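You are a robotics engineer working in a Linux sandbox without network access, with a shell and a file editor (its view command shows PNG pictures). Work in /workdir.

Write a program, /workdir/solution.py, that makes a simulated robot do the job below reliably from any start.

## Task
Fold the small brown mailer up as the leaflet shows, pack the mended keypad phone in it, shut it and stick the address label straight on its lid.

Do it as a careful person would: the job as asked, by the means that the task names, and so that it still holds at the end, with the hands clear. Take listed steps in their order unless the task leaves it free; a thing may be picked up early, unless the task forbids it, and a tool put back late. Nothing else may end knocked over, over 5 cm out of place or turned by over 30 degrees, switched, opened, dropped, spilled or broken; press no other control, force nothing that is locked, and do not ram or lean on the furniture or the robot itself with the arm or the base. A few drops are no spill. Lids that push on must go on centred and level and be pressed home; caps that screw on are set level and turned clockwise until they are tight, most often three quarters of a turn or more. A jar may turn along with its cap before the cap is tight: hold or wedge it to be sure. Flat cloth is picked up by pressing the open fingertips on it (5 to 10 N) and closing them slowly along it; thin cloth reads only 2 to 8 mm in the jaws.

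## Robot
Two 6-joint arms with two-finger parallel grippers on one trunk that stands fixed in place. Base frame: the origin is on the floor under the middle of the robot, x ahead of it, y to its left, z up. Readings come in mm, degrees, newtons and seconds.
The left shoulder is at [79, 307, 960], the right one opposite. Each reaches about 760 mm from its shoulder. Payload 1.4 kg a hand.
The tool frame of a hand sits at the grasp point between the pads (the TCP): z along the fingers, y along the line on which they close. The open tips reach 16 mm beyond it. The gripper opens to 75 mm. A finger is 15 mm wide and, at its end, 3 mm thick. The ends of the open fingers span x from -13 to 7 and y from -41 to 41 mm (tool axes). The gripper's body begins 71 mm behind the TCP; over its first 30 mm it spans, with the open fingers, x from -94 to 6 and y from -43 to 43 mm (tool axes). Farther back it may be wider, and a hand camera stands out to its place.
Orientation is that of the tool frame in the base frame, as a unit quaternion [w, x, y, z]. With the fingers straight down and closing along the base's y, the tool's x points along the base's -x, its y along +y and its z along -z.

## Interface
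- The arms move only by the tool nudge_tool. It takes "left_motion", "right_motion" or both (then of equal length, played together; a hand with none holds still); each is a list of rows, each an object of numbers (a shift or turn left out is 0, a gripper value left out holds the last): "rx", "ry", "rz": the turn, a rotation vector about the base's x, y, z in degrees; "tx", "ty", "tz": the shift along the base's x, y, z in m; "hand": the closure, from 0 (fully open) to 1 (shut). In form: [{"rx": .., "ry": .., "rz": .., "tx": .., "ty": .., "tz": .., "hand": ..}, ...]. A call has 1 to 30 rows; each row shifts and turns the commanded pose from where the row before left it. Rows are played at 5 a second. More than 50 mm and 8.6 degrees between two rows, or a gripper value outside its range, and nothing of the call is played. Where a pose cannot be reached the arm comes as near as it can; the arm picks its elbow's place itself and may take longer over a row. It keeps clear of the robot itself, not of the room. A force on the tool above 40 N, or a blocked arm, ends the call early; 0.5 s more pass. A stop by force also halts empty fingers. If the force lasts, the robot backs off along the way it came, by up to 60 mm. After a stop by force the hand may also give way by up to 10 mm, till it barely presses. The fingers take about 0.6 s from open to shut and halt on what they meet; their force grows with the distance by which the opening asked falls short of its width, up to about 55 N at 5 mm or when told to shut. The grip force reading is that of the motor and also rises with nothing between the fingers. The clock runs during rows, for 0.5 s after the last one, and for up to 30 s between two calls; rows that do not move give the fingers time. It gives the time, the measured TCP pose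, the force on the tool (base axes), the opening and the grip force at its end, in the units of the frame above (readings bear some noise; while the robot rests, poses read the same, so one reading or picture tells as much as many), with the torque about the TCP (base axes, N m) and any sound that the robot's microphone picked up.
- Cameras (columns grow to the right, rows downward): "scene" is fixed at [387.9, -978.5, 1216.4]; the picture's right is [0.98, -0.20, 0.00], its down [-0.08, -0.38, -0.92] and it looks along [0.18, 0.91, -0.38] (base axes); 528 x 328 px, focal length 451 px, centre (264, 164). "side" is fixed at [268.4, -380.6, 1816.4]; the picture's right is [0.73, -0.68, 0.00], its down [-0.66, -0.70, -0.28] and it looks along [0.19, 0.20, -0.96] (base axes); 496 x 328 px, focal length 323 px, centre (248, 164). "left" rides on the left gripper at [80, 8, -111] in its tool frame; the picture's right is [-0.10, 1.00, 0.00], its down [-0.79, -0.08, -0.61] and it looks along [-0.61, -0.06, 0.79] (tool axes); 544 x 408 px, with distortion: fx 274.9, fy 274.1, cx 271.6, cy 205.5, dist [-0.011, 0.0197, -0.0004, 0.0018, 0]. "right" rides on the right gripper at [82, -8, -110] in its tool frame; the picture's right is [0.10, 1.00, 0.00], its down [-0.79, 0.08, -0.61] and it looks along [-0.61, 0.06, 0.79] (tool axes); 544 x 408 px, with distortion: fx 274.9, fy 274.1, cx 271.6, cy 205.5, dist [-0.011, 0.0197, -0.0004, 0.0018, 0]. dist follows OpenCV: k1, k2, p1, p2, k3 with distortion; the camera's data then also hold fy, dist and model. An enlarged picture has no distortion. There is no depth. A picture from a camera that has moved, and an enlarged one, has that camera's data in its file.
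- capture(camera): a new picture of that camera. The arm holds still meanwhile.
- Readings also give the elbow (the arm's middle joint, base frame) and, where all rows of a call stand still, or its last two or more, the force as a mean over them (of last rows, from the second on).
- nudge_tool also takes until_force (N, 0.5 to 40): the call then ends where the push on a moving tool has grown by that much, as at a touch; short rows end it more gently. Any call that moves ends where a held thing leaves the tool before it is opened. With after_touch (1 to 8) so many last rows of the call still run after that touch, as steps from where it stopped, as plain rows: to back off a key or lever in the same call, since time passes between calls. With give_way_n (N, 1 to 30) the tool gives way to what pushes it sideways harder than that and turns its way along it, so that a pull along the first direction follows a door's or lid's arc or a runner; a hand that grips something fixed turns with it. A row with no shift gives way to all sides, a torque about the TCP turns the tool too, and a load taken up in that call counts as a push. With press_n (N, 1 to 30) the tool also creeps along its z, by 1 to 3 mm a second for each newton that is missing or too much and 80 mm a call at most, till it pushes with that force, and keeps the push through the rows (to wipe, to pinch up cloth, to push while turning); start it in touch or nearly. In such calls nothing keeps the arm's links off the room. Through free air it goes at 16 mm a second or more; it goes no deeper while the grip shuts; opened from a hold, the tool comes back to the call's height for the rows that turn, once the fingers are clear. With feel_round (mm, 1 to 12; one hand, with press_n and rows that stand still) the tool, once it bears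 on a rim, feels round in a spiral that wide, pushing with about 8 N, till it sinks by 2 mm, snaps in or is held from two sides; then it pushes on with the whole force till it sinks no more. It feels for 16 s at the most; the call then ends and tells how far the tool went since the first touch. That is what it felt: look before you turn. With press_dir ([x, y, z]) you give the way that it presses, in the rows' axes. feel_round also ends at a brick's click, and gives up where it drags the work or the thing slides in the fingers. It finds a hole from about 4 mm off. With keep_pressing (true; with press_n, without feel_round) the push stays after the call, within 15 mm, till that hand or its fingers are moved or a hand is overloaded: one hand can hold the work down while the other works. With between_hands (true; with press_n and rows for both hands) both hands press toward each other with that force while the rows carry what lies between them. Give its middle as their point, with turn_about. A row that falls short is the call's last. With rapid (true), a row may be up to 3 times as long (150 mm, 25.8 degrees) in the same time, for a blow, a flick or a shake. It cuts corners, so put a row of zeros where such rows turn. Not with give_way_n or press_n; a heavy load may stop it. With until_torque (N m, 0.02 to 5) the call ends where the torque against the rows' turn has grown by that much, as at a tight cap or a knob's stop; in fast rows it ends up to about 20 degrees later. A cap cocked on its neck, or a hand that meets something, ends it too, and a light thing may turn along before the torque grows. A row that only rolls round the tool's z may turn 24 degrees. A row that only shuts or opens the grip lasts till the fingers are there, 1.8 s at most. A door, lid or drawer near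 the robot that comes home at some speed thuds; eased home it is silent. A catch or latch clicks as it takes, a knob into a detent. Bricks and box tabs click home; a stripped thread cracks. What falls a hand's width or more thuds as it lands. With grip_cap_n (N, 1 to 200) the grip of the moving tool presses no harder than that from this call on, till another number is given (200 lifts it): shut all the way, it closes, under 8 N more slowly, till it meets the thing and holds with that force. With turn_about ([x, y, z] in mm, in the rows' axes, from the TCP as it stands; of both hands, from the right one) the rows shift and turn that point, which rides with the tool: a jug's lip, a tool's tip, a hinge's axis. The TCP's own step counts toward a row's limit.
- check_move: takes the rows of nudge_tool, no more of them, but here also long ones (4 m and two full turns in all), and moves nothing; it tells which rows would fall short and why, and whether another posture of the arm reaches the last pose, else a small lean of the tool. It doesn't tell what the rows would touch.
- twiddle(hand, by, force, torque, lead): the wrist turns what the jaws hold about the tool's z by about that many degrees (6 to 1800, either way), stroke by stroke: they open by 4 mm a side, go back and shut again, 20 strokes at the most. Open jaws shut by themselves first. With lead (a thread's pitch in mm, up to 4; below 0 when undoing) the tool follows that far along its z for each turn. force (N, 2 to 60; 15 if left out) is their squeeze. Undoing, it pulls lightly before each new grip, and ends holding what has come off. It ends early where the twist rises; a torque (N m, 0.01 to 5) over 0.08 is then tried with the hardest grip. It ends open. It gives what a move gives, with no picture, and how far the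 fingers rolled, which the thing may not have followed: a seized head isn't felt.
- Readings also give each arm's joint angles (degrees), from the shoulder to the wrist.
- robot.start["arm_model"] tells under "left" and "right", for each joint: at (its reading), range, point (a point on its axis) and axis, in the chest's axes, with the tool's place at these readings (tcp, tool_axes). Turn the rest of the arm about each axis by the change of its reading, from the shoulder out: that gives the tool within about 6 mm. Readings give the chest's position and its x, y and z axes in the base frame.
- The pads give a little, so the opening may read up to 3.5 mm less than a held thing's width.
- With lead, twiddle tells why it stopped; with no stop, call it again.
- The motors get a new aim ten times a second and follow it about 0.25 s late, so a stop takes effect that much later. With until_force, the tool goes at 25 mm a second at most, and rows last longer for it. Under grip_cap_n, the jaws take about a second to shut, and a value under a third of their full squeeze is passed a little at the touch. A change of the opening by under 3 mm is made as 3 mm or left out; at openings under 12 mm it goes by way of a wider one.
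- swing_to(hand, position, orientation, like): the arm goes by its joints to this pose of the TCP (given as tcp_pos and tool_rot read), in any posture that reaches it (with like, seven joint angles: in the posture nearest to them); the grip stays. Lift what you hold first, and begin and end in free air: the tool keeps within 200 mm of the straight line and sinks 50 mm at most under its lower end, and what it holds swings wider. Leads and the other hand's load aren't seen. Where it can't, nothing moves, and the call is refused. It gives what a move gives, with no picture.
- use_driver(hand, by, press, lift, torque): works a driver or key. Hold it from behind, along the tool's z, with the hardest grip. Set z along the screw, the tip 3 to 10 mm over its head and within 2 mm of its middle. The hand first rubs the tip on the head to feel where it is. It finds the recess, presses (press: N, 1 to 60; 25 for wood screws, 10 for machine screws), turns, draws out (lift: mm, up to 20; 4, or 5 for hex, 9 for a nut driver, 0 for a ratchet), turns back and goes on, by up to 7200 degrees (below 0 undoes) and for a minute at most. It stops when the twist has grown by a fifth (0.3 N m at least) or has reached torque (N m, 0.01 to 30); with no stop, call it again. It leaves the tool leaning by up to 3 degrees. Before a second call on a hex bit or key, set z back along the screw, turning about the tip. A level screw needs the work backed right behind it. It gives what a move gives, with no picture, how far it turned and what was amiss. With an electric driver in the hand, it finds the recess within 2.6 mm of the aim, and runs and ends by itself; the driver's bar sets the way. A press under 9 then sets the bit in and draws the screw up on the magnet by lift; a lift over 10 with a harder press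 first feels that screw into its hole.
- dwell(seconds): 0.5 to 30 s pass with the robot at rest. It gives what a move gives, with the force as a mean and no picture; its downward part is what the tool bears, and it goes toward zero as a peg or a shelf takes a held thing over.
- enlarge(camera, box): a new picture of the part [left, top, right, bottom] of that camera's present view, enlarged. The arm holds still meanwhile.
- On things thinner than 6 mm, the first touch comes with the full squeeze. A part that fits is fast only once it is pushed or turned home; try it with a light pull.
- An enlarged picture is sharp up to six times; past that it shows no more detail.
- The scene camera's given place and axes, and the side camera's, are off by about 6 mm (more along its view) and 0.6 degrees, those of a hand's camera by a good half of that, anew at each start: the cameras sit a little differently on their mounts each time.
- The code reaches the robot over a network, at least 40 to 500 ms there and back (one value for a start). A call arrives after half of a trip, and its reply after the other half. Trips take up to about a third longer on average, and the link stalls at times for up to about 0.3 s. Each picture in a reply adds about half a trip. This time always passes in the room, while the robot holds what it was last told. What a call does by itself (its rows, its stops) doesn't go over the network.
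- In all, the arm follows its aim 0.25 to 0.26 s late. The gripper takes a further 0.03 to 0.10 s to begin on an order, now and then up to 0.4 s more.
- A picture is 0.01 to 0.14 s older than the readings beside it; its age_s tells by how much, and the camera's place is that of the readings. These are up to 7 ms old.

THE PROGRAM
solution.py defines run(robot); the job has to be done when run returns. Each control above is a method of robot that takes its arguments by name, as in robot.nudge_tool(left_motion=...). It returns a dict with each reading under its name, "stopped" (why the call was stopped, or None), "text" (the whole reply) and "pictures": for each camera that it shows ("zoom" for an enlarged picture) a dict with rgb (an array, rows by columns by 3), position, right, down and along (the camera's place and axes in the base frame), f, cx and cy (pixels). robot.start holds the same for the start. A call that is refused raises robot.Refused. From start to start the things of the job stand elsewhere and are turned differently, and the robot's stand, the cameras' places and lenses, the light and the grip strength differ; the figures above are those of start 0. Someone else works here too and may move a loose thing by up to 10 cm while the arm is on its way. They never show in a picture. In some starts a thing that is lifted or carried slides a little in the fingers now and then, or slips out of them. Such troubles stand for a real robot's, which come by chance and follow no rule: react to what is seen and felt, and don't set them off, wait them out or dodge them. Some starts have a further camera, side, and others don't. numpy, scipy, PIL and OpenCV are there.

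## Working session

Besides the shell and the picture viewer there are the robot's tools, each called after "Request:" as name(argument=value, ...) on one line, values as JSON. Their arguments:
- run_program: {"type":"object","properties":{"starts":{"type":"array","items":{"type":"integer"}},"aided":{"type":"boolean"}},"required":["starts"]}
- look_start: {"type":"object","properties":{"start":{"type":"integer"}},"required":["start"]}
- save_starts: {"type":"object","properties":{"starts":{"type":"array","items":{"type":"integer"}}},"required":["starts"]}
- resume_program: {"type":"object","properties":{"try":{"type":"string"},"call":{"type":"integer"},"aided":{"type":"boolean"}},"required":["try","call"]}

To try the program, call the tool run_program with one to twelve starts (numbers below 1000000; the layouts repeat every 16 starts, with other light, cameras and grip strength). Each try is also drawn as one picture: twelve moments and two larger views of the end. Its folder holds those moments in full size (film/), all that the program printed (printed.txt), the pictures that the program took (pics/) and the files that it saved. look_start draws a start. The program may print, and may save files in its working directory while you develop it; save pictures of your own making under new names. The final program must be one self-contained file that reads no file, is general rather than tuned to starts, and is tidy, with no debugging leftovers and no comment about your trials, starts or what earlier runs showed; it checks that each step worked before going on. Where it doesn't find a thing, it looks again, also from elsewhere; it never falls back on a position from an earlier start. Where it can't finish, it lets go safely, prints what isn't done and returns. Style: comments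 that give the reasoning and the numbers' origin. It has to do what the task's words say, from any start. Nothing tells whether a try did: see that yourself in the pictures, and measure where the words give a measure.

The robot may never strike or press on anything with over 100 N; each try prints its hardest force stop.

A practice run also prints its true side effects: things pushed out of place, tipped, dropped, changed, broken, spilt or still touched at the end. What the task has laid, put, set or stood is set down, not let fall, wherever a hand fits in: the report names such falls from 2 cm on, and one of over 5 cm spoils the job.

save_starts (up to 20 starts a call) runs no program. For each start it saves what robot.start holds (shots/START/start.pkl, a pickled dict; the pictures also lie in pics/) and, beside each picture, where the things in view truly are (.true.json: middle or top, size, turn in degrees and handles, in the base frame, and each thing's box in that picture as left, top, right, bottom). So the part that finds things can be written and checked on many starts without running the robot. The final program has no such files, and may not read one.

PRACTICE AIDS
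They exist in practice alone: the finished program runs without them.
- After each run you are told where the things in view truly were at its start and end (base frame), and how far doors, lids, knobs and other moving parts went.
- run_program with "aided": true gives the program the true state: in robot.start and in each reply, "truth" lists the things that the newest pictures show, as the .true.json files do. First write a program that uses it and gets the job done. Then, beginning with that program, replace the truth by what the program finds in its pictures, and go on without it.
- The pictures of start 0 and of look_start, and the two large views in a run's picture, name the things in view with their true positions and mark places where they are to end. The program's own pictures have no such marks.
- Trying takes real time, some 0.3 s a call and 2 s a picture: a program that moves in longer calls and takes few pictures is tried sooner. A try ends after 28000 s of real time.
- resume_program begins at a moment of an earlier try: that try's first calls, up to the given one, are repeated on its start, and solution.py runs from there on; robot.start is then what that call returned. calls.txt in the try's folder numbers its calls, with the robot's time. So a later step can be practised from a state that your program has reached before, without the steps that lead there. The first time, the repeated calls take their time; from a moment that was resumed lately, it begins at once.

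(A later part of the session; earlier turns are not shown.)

```bash
cd /workdir && cat src/50_views.py src/55_things.py src/70_survey.py dev/devtools.py dev/data.py
```

```text
# ---------------------------------------------------------------------------------------------------- pictures
def warmth(rgb):
    """The log of red over blue, which shade does not change: 0 on the bench, 0.46 on card, far below 0 on the phone."""
    return np.log((rgb[..., 0] + 6) / (rgb[..., 2] + 6))


def white_point(rgb):
    """A camera's colour cast. The grey bench is the coolest of the large bright things in a picture."""
    smooth = cv2.GaussianBlur(np.float32(rgb), (0, 0), 2)
    bright = smooth[smooth.mean(2) >= min(90, np.percentile(smooth.mean(2), 80))]
    grey = bright[np.abs(warmth(bright) - np.percentile(warmth(bright), 12)) < 0.02].mean(0)
    return grey / grey.mean()


class View:
    """A picture and the true pose of its camera."""

    def __init__(self, picture, T, white=None):
        self.T, self.white = T, white_point(picture["rgb"]) if white is None else white
        self.rgb = np.float32(picture["rgb"] / self.white)
        self.focal = np.array([picture["f"], picture.get("fy", picture["f"])])
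        self.centre = np.array([picture["cx"], picture["cy"]])
        self.distortion = picture.get("dist", np.zeros(5))
        self.size = np.array(self.rgb.shape[1::-1])
        smooth = cv2.GaussianBlur(self.rgb, (0, 0), 0.7)
        self.warmth, self.light = warmth(smooth), smooth.mean(2)
        black = np.uint8((smooth.max(2) < 62) & (np.abs(self.warmth) < 0.2))  # the robot's parts, which hide things
        self.hidden = np.float32(cv2.dilate(cv2.morphologyEx(black, cv2.MORPH_OPEN, np.ones((5, 5))), np.ones((7, 7))))

    def project(self, points, T=None):
        """Pixels of points, with OpenCV's lens model. Points behind the camera land outside the picture."""
        p = apply(inv(self.T if T is None else T), points)
        xy = np.where(p[..., 2:] > 20, p[..., :2] / np.maximum(p[..., 2:], 20), 5.0)
        k1, k2, p1, p2, k3 = self.distortion
        r2 = np.minimum((xy ** 2).sum(-1, keepdims=True), 3)
        tangential = np.array([p2, p1])
        xy = xy * (1 + r2 * (k1 + r2 * (k2 + r2 * k3)) + 2 * (xy @ tangential)[..., None]) + r2 * tangential
        return xy * self.focal + self.centre

    def inside(self, pixels, border=3):
        return ((pixels > border) & (pixels < self.size - border)).all(-1)

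    @staticmethod
    def sample(image, pixels):
        """Values of an image between its pixels, whose middles lie at half numbers."""
        flat = np.float32(pixels.reshape(-1, 2) - 0.5)
        grid = np.resize(flat, (len(flat) // 1000 + 1, 1000, 2))  # remap takes no very long rows
        values = cv2.remap(np.float32(image), grid, None, cv2.INTER_LINEAR, borderMode=cv2.BORDER_REPLICATE)
        return values.reshape(-1, *image.shape[2:])[:len(flat)].reshape(pixels.shape[:-1] + image.shape[2:])

    def brown(self):
        """+1 where the picture shows card, -1 where it shows something else, 0 where the robot hides it."""
        return np.clip((self.warmth - 0.26) / 0.12, -1, 1) * (1 - self.hidden)

    def seen_from_above(self, image, grid):
        pixels = self.project(grid)
        return self.sample(image, pixels) * self.inside(pixels)

    def edges(self, image, points, along, reach, T=None, past_dark=False):
        """Looks for the strongest fall of an image across an outline, within `reach` pixels to either side.

        Gives the pixels found, the outward normals there, and the height of the fall (0 where it cannot be seen).
        """
        pixels = self.project(points, T)
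        normal = unit(self.project(points + along, T) - pixels)[:, ::-1] * (-1, 1)
        steps = np.arange(-reach - 1, reach + 1.01, 0.25)
        probes = pixels[:, None] + steps[:, None] * normal[:, None]
        profile, hidden = self.sample(image, probes), self.hidden * (not past_dark)
        fall, steps = (profile[:, :-8] - profile[:, 8:]) * (self.sample(hidden, probes)[:, 4:-4] < 0.5), steps[4:-4]
        height = fall.max(1, keepdims=True)
        weight = np.maximum(fall - 0.6 * height, 0) * (np.abs(steps - steps[fall.argmax(1), None]) < 2.5)
        found = pixels + normal * ((weight @ steps) / (weight.sum(1) + 1e-9))[:, None]
        return found, normal, height[:, 0] * self.inside(pixels, 4) * (self.sample(hidden, found) < 0.1)


def ground_grid(centre, half, z, pitch):
    """Points on a level, indexed [y, x] like an image."""
    xs, ys = (centre[k] + np.arange(-half[k], half[k] + 1, pitch) for k in (0, 1))
    return lifted(np.stack(np.meshgrid(xs, ys), -1), z)


def match_shape(evidence, grid, outline, yaws, rim):
    """Where an outline best covers positive evidence and has negative evidence in a rim round it.

    Gives the pose and the score, which is 1 if all of shape and rim agree.
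    """
    pitch = grid[0, 1, 0] - grid[0, 0, 0]
    middle = (outline.min(0) + outline.max(0)) / 2
    r = int((np.linalg.norm(outline - middle, axis=1).max() + rim) / pitch) + 1
    evidence, best = np.float32(np.pad(evidence, r)), (-np.inf, None)
    for yaw in yaws:
        R, shape = rot(EZ, yaw)[:2, :2], np.zeros((2 * r + 1, 2 * r + 1), np.uint8)
        cv2.fillPoly(shape, [np.int32(((outline - middle) @ R.T / pitch + r) * 16)], 1, shift=4)
        ring = (cv2.distanceTransform(1 - shape, cv2.DIST_L2, 3) <= rim / pitch) & (shape == 0)
        scores = cv2.matchTemplate(evidence, np.float32(shape / shape.sum() - ring / ring.sum()) / 2, cv2.TM_CCORR)
        _, score, _, (i, j) = cv2.minMaxLoc(scores)
        if score > best[0]:
            best = (score, level(*(grid[j, i, :2] - R @ middle), yaw, grid[0, 0, 2]))
    return best[1], best[0]


def find_blank(views):
    """The flat blank's rough pose anywhere on the bench, and how well it matches."""
    grid = ground_grid((450, 0), (400, 520), TABLE + CARD, 5)
    evidence = np.clip(sum(view.seen_from_above(view.brown(), grid) for view in views) / 2, -1, 1)
    return match_shape(evidence, grid, BLANK, range(-180, 180, 4), 25)


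BLANK_EDGE = edge_samples(BLANK, 4)


def camera_from_blank(view, M):
    """The camera's pose in the frame of the flat blank, and the information matrix of that fit; None if it fails.

    The pose read from the motors is some degrees off, so the blank is first matched as a whole.
    """
    grid = ground_grid(apply(M, (0, 70, 0)), (320, 320), TABLE + CARD, 4)
    yaw = xy_yaw(M)[2]
    rough, _ = match_shape(view.seen_from_above(view.brown(), grid), grid, BLANK, yaw + np.arange(-12, 13, 3), 25)
    T, (points, along) = inv(rough) @ view.T, BLANK_EDGE
    image = cv2.GaussianBlur(view.rgb[..., 0] - view.rgb[..., 2], (0, 0), 0.6)
    for reach in (24, 16, 10, 6, 4, 3, 3):
        found, normal, height = view.edges(image, points, along, reach, T)
        use = height > 12
        if use.sum() < 60:
            return None

        def misfit(x):
            pixels = view.project(points[use], T @ pose(from_rotvec(x[3:] / 200), x[:3]))
            return ((pixels - found[use]) * normal[use]).sum(1)

        fit = least_squares(misfit, np.zeros(6), loss="cauchy", f_scale=max(0.4, reach / 8))
        T = T @ pose(from_rotvec(fit.x[3:] / 200), fit.x[:3])
    dev_log("  blank fit", use.sum(), round(float(np.median(np.abs(fit.fun))), 2), verbose=True)  #DEV
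    return (T, fit.jac.T @ fit.jac) if np.median(np.abs(fit.fun)) < 0.3 and use.sum() > 100 else None


def calibrate_arms(arms, M, sightings):
    """Fits both arms' 18 numbers and the blank's pose to sightings (arm, joint angles, camera pose, information).

    Gives the blank's pose, and each sighting's remaining misfit in mm.
    """
    spread = np.r_[30, 30, 10, np.tile([2] * 6 + [3] * 3 + [0.3] * 3 + [SH, SH, 5, 1, 1, 1], 2)]  # of the priors
    prior = np.r_[0, 0, 0, np.tile(np.eye(18)[16] * SHOULDER_TILT, 2)]
    first, x, start = {-1: 3, 1: 21}, prior.copy(), xy_yaw(M)
    for _ in range(5):
        M, rows, values, misfits = level(*(start + x[:3])), [np.diag(1 / spread)], [(prior - x) / spread], []
        for side, arm in arms.items():
            arm.calibrate(x[first[side]:first[side] + 18])
        for arm, q, seen, information in sightings:
            T, J = arm.chain.jacobian(q + arm.zero)
            camera = arm.base @ T @ arm.mount

            def at_camera(twists, origin):
                moved = twists[:3] + np.cross(twists[3:].T, camera[:3, 3] - origin).T
                return np.vstack([camera[:3, :3].T @ moved, camera[:3, :3].T @ twists[3:] * 200])

            free, by_joints = np.diag([1, 1, 1, RAD, RAD, RAD]), at_camera(J, (arm.base @ T)[:3, 3]) * RAD
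            slope = np.zeros((6, 39))
            slope[:, :3] = -at_camera(free[:, [0, 1, 5]], M[:3, 3])
            slope[:, first[arm.side]:first[arm.side] + 18] = np.hstack(
                [by_joints, np.diag([1, 1, 1] + [200 * RAD] * 3), at_camera(free, arm.chain.points[0])])
            error = diff(inv(camera) @ M @ seen, np.eye(4)) * (1, 1, 1, 200, 200, 200)
            # Edges are good to 0.6 pixels, and the joints to 0.05 degrees.
            noise = np.linalg.inv(information) * 0.6 ** 2 + by_joints @ by_joints.T * 0.05 ** 2 + np.eye(6) * 0.01
            whiten = np.linalg.inv(np.linalg.cholesky(noise))
            whiten /= np.sqrt(1 + (whiten @ error) @ (whiten @ error) / 400)  # a stray sighting counts little
            rows.append(whiten @ slope)
            values.append(whiten @ error)
            misfits.append(np.linalg.norm(apply(M @ seen @ inv(arm.mount), TIP) - apply(arm.base @ T, TIP)))
        x += np.linalg.lstsq(np.vstack(rows), np.concatenate(values), rcond=None)[0]
    dev_log("  cal", x[3:21], x[21:], verbose=True)  #DEV
    return M, np.array(misfits)


# ---------------------------------------------------------------------------------------------------- other things
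# Sizes as measured in calibrated pictures; the leaflet is an A3 board that leans back on a stand.
PHONE = np.array([112, 48, 17.0])
FEEDER = np.array([120, 118, 75.0])
LABEL = np.array([60, 90.0])
LABEL_OUT = 38  # the label's middle lies this far in front of the feeder's
LEAFLET = np.array([420, 297.0])
LEAFLET_SLOPE = 60


def mosaic(views, image, grid):
    """The median of what the views show at the points of a grid; only what truly lies there is sharp in it."""
    layers = []
    for view in views:
        pixels = view.project(grid)
        layers.append(np.where(view.inside(pixels) & (view.sample(view.hidden, pixels) < 0.1),
                               view.sample(image(view), pixels), np.nan))
    layers, count = np.sort(layers, 0), np.isfinite(layers).sum(0)
    return np.take_along_axis(layers, np.maximum(count - 1, 0)[None] // 2, 0)[0]


def find_bench(views, M):
    """The bench's near edge (x) and left edge (y), and the pose of the leaflet's foot (None if it is not seen).

    The bench is square to the robot. It is the coolest grey in sight; floor, walls and paper are all warmer.
    """
    grid = ground_grid((550, 50), (400, 550), TABLE, 4)
    warm = cv2.medianBlur(np.float32(np.nan_to_num(mosaic(views, lambda view: view.warmth, grid), nan=-1)), 3)
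    known = (warm > -0.1) & (Outline(BLANK).distance(apply(inv(M), grid)) > 6)
    bench = np.clip((0.03 - warm) / 0.02, -1, 1) * known
    xs, ys = grid[0, :, 0], grid[:, 0, 1]
    # The corner that has the most bench beyond it and to its right.
    covered = np.cumsum(np.cumsum(bench[:, xs < 620][:, ::-1], 1)[:, ::-1], 0)
    j, i = np.unravel_index(covered.argmax(), covered.shape)
    near, left = xs[i], ys[j]
    paper = -bench * ((grid[..., 0] > near + 250) & (grid[..., 1] < left))
    foot, score = match_shape(paper, grid, rectangle(LEAFLET[0], 40) + (0, 20), range(-120, -59, 2), 24)
    return near, left, foot if score > 0.3 else None


def blue_patches(view):
    """The outlines of blue things. The phone is blue all round its dark face, so their hulls show all of it."""
    blue = np.uint8((view.warmth < -0.35) & (view.rgb[..., 2] > 30))
    contours = cv2.findContours(cv2.morphologyEx(blue, cv2.MORPH_CLOSE, np.ones((9, 9))), cv2.RETR_EXTERNAL,
                                cv2.CHAIN_APPROX_SIMPLE)[0]
    return [hull for hull in map(cv2.convexHull, contours) if cv2.contourArea(hull) > 80]


def find_phone(views, floor=TABLE):
    """The pose of the middle of the phone's underside, or None. Fits a box with round corners to its silhouettes."""
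    grid, patches, evidence = ground_grid((470, 0), (330, 520), floor + PHONE[2], 4), [], 0
    for view in views:
        patches.append(blue_patches(view))
        filled = cv2.drawContours(np.zeros_like(view.light), patches[-1], -1, 1.0, cv2.FILLED)
        evidence = evidence + view.seen_from_above(filled - (1 - filled) * (1 - view.hidden), grid)
    rough, score = match_shape(np.clip(evidence, -1, 1), grid, rectangle(*PHONE[:2]), range(-90, 90, 6), 16)
    if score < 0.4:
        return None
    corners = np.vstack([rectangle(*(PHONE[:2] - cut)) for cut in ((0, 12), (3.5, 3.5), (12, 0))])
    corners = np.vstack([lifted(corners, 2), lifted(corners, PHONE[2] - 1)])
    directions, extents = np.array([(cos(a), sin(a)) for a in range(0, 360, 15)]), []
    for view, hulls in zip(views, patches):
        middle = view.project(rough[:3, 3]).tolist()
        for hull in (h[:, 0] + 0.5 for h in hulls if cv2.pointPolygonTest(h, middle, False) > 0):
            farthest = hull[(hull @ directions.T).argmax(0)]
            free = view.inside(farthest) & (view.sample(view.hidden, farthest + 4 * directions) < 0.1)
            extents.append((view, directions[free], (farthest * directions).sum(1)[free]))
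    if sum(len(extent) for _, _, extent in extents) < 12:
        return None

    def misfit(x):  # x[3] lets the blur of the pictures widen all silhouettes alike
        points = apply(level(*x[:3], floor), corners)
        return np.concatenate([(view.project(points) @ ways.T).max(0) + x[3] - extent for view, ways, extent in extents])

    return level(*least_squares(misfit, [*xy_yaw(rough), 0], loss="cauchy", f_scale=0.7).x[:3], floor)


def whiteness(view):
    """+1 on the label, with its print closed over, and -1 elsewhere. It is a third brighter than the bench."""
    bench = np.median(view.light[(np.abs(view.warmth) < 0.03) & (view.light > 90)])
    white = np.clip((view.light / min(bench, 185) - 1.17) / 0.08, -1, 1)
    return cv2.morphologyEx(np.float32(np.where(np.abs(view.warmth) < 0.08, white, -1)), cv2.MORPH_CLOSE, np.ones((9, 9)))


def fit_label(views, make, x, spread):
    """Moves the label's outline make(x) onto its edges in the pictures; `spread` is how well x is known already.

    Gives x and the share of the outline that was found where the fit has it.
    """
    (points, along), start = edge_samples(rectangle(*LABEL), 3), np.array(x, float)
    for reach in (10, 6, 4, 3):
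        L, edges = make(x), []
        for view in views:
            found, normal, height = view.edges(view.light, apply(L, points), along @ L[:3, :3].T, reach, past_dark=True)
            edges.append((view, points[height > 12], found[height > 12], normal[height > 12]))

        def misfit(x):
            return np.concatenate([((view.project(apply(make(x), p)) - found) * normal).sum(1)
                                   for view, p, found, normal in edges] + [(x - start) / spread * 0.5])

        fit = least_squares(misfit, x, loss="cauchy", f_scale=reach / 6)
        x = fit.x
    return x, (np.abs(fit.fun[:-len(x)]) < 1.5).sum() / len(points) / len(views)


def find_label(views):
    """The pose of the label on its feeder, or None. Its free end (-Y) points roughly at the robot."""
    grid = ground_grid((470, 0), (330, 560), TABLE + FEEDER[2], 3)
    evidence = sum(view.seen_from_above(np.where(view.hidden > 0, 0, whiteness(view)), grid) for view in views)
    # The feeder hides its own footprint from every camera.
    bare = sum(view.seen_from_above(np.float32((np.abs(view.warmth) < 0.04) & (view.light > 110) & (whiteness(view) < 0)),
                                    grid - (-LABEL_OUT, 0, FEEDER[2])) for view in views)
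    rough, score = match_shape(np.clip(evidence, -1, 1) - (bare > 1.5), grid, rectangle(*LABEL), range(-150, -29, 4), 12)
    views = [view for view in views if view.inside(view.project(apply(rough, lifted(rectangle(*LABEL))))).all()
             and view.sample(whiteness(view), view.project(apply(rough, lifted(rectangle(40, 70))))).min() > -0.5]
    if score < 0.25 or not views:
        return None
    x, share = fit_label(views, lambda x: level(*x), [*xy_yaw(rough), rough[2, 3]], np.array([20, 20, 10, 1]))
    dev_log("  label", x, round(score, 2), round(share, 2), len(views), verbose=True)  #DEV
    return level(*x) if share > 0.35 else None


# ---------------------------------------------------------------------------------------------------- looking round
class Surveyor(Mover):
    """Finds the things on the bench."""

    def picture(self, arm):
        return View(self.rig.call("capture", camera=arm.name)["pictures"][arm.name], arm.pose() @ arm.mount)

    def overview(self, back):
        """A picture from each hand, high over its half of the bench; the more `back`, the farther out it looks."""
        self.travel_both({side: place(AHEAD @ hand_turn(side, (0, back, 0)), (290 + 2 * back, -190 * side, 980))
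                          for side in HANDS}, 0, cap=20, rest=2)
        return [self.picture(arm) for arm in self.arms.values()]

    def calibration_poses(self, arm, count, seed):
        """Poses that see the blank from 200 to 290 mm above it, with joint angles as unlike each other as can be."""
        rng, n = np.random.default_rng(seed), 1500
        R = AHEAD @ hand_turn(arm.side, rng.uniform((-20, -15, -30), (45, 45, 110), (n, 3)))
        sight = R @ (-0.45, 0, 0.89)  # a little above the middle of the picture, where the fingers are not
        target = apply(self.M, (0, 30, 0)) + lifted(rng.uniform(-40, 40, (n, 2)))
        T = place(R, target + sight * (rng.uniform(200, 290, n) / sight[:, 2])[:, None], arm.mount[:3, 3])
        x, y, z = T[:, :3, 3].T
        T = T[(z > 870) & (z < 1050) & (x > 200) & (x < 500) & (np.abs(y) < 330)]  # above the feeder, short of the leaflet
        T = T[self.spare(arm, T[:, None], 0, other=self.standing(self.arms[-arm.side])) > 5][:60]
        if len(T) < count:
            raise Failed("the blank lies where the cameras cannot see it well")
        q = np.array([arm.chain.inverse(t, arm.q)[0] for t in T])
        scaled = (q - q.mean(0)) / q.std(0)
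        chosen = [np.argmax((scaled ** 2).sum(1))]
        while len(chosen) < count:
            chosen.append(np.argmax(np.min([((scaled - scaled[k]) ** 2).sum(1) for k in chosen], 0)))
        return T[sorted(chosen, key=lambda k: q[k, 5])]

    def aside(self, side):
        return place(AHEAD @ hand_turn(side, (10, 10, 20)), (290, -420 * side, 960))

    def survey(self):
        for arm in self.arms.values():
            self.rig.anchor(arm)
        views = self.overview(5) + self.overview(35)
        fixed = [View(p, camera_pose(p)) for name, p in self.rig.robot.start["pictures"].items() if name not in HANDS.values()]
        dev_dump("overview", views, fixed)  #DEV
        self.M, score = find_blank(views + fixed)
        dev_truth(self, "blank %.2f" % score)  #DEV
        sightings, close = [], []
        for side, arm in self.arms.items():
            self.travel_both({-side: self.aside(-side), side: arm.goal}, 0)
            for T in self.calibration_poses(arm, 7, 0):
                self.travel(arm, T, rest=2)
                view = self.picture(arm)
                fit = camera_from_blank(view, self.M)
                dev_dump("cal", view, side, arm.bent(), fit)  #DEV
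                if fit:
                    sightings.append((arm, arm.bent(), *fit))
                    close.append(view)
        self.M, misfits = calibrate_arms(self.arms, self.M, sightings)
        dev_log("  misfits", misfits, "friction", *[a.friction / RAD for a in self.arms.values()], "offset", *[a.offset / RAD for a in self.arms.values()])  #DEV
        dev_truth(self, "calibrated")  #DEV
        views = self.overview(5) + self.overview(35)
        dev_dump("overview2", views, self.M)  #DEV
        dev_checkpoint(self, "cal")  #DEV


def run(robot):
    job = Surveyor(robot)
    job.survey()
import numpy as np, pickle, time, os, sys, traceback
np.set_printoptions(precision=1,suppress=True,linewidth=220)
class D: calls=0; truth={}; t=0; t0=time.time(); c0=time.process_time(); dumps=[]; mod=None; dry=False; verbose=False; plans=[]; quiet=False
def dev_log(*a,verbose=False):
    if D.quiet: return
    with open('verbose.txt' if verbose else 'log.txt','a') as f: print(*a,file=f)
SHORT={'right ':'R','left ':'L','front ':'f','back ':'b','inner wall':'in','outer wall':'out','wall top':'top','lid wing':'wing','tuck flap':'tuck','fwall':'front','bwall':'back'}
def short(n):
    n=n[19:]
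    for k,v in SHORT.items(): n=n.replace(k,v)
    return n
def dev_call(rig,name,r):
    D.calls+=1; D.t=r.get('t',D.t)
    if name in('capture','enlarge'):
        for t in r.get('truth') or []: D.truth[t['name']]=dict(t,call=D.calls)
    else:
        note=[l for l in r.get('text','').split('\n') if l and not l.startswith(('t:','left_','right_','chest','stops so far')) and 'joints allow' not in l]
        if note: dev_log('  note#%d'%D.calls,' | '.join(note)[:300])
def true_state(age=4):
    A={};m=None
    for n,t in D.truth.items():
        if D.calls-t['call']>=age: continue
        if 'now' in t: A[short(n)]=t['now']
        if n=='small brown mailer': m=np.r_[t['centre'][:2],t['yaw']]
    return m,A
def clock(): return '#%d t%.0f wall%.0f cpu%.0f'%(D.calls,D.t,time.time()-D.t0,time.process_time()-D.c0)
def dev_truth(job,tag):
    m,A=true_state(); M=job.M; e=np.array([M[0,3],M[1,3],np.degrees(np.arctan2(M[1,0],M[0,0]))])
    s=' '.join('%s=%d%s'%(k,round(v),'(%+d)'%round(v-A[k]) if k in A and abs(v-A[k])>=2.5 else '' if k in A or not A else '?') for k,v in job.angles.items() if abs(v)>=2.5 or abs(A.get(k,0))>=2.5)
    dev_log('[%s %s]'%(tag,clock()),e,'' if m is None else 'err %s'%((e-m+180)%360-180),s)
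def plain(x):
    if type(x).__name__=='View': return dict(rgb=np.rint(x.rgb*x.white).astype(np.uint8),f=x.focal[0],fy=x.focal[1],cx=x.centre[0],cy=x.centre[1],dist=x.distortion,T=x.T)
    if isinstance(x,(list,tuple)): return [plain(v) for v in x]
    return x
def dev_dump(tag,*a):
    if D.dry: return
    with open('dump.pkl','ab') as f: pickle.dump((tag,D.calls,plain(a),dict(D.truth)),f)
def dev_plan(job,arm,x,gaps):
    w=sorted(gaps.items(),key=lambda kv:kv[1])[:3]; who=sys._getframe(2).f_code.co_name; D.plans.append((who,w[0][1],w[0][0],gaps['reach']))
    dev_log('  plan',who,arm.name,np.rint(x).astype(int),' '.join('%s %d'%(k,min(v,99)) for k,v in w),verbose=w[0][1]>-8)
def dev_route(job,arm,T,w,other,spare):
    if spare<-3:
        g=job.gaps(arm,T,w,other=other); k=min(g,key=lambda k:g[k][0]); dev_log('  route',arm.name,k,int(g[k][0]),sys._getframe(3).f_code.co_name,verbose=spare>-10)
def dev_checkpoint(job,tag=''):
    if D.dry: return
    S={k:v for k,v in vars(job).items() if k not in('rig','arms')}
    arms={s:{k:v for k,v in vars(a).items() if k!='chain'} for s,a in job.arms.items()}
    pickle.dump((S,arms,D.calls),open('ck_%d.pkl'%D.calls,'wb')); dev_log('== ck',tag,D.calls,verbose=True)
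def dev_restore(cls,robot,path):
    import types
    mod=sys.modules[cls.__module__] if cls.__module__ in sys.modules else None
    start=pickle.load(open('/workdir/shots/0/start.pkl','rb')); job=cls(types.SimpleNamespace(start=start)); job.rig.robot=robot
    S,arms,D.calls=pickle.load(open(path,'rb')); vars(job).update(S)
    for s,a in job.arms.items(): vars(a).update(arms[s])
    return job
def dumps(path):
    out=[]
    with open(path+'/dump.pkl','rb') as f:
        while True:
            try: out.append(pickle.load(f))
            except EOFError: return out
import sys; sys.path.insert(0,'/workdir/dev')
from sol import *
import types,glob,json,os
D.quiet=True
def mk(d): return View(d,d['T'])
def start(S): return pickle.load(open(f'/workdir/shots/{S%16}/start.pkl','rb'))
def things(S):
    return {t['name']:t for f in glob.glob(f'/workdir/shots/{S%16}/pics/*.true.json') for t in json.load(open(f))['things']}
def tpose(t): return level(*t['centre'][:2],t['yaw'])
RUNS={S:[d for d in sorted(glob.glob(f'/workdir/runs/06[89]_start{S}')) if os.path.exists(d+'/ck_44.pkl')] for S in range(16)}
RUNS={S:v[-1] for S,v in RUNS.items() if v}
def survey_views(S):
    ds=dumps(RUNS[S]); M=ds[-1][2][1]
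    return [mk(dict(a[0],T=M@a[3][0])) for tag,n,a,tr in ds if tag=='cal' and a[3]],[mk(d) for d in ds[-1][2][0]],M
def save(ims,cols,out='/workdir/view/a.png',scale=1):
    h=max(i.shape[0] for i in ims); w=max(i.shape[1] for i in ims); W=np.zeros((h*((len(ims)+cols-1)//cols),w*cols,3),np.uint8)
    for k,i in enumerate(ims): W[k//cols*h:k//cols*h+i.shape[0],k%cols*w:k%cols*w+i.shape[1]]=np.clip(i if i.ndim==3 else i[...,None],0,255)
    cv2.imwrite(out,cv2.resize(W,None,fx=scale,fy=scale,interpolation=cv2.INTER_AREA)[...,::-1])
```

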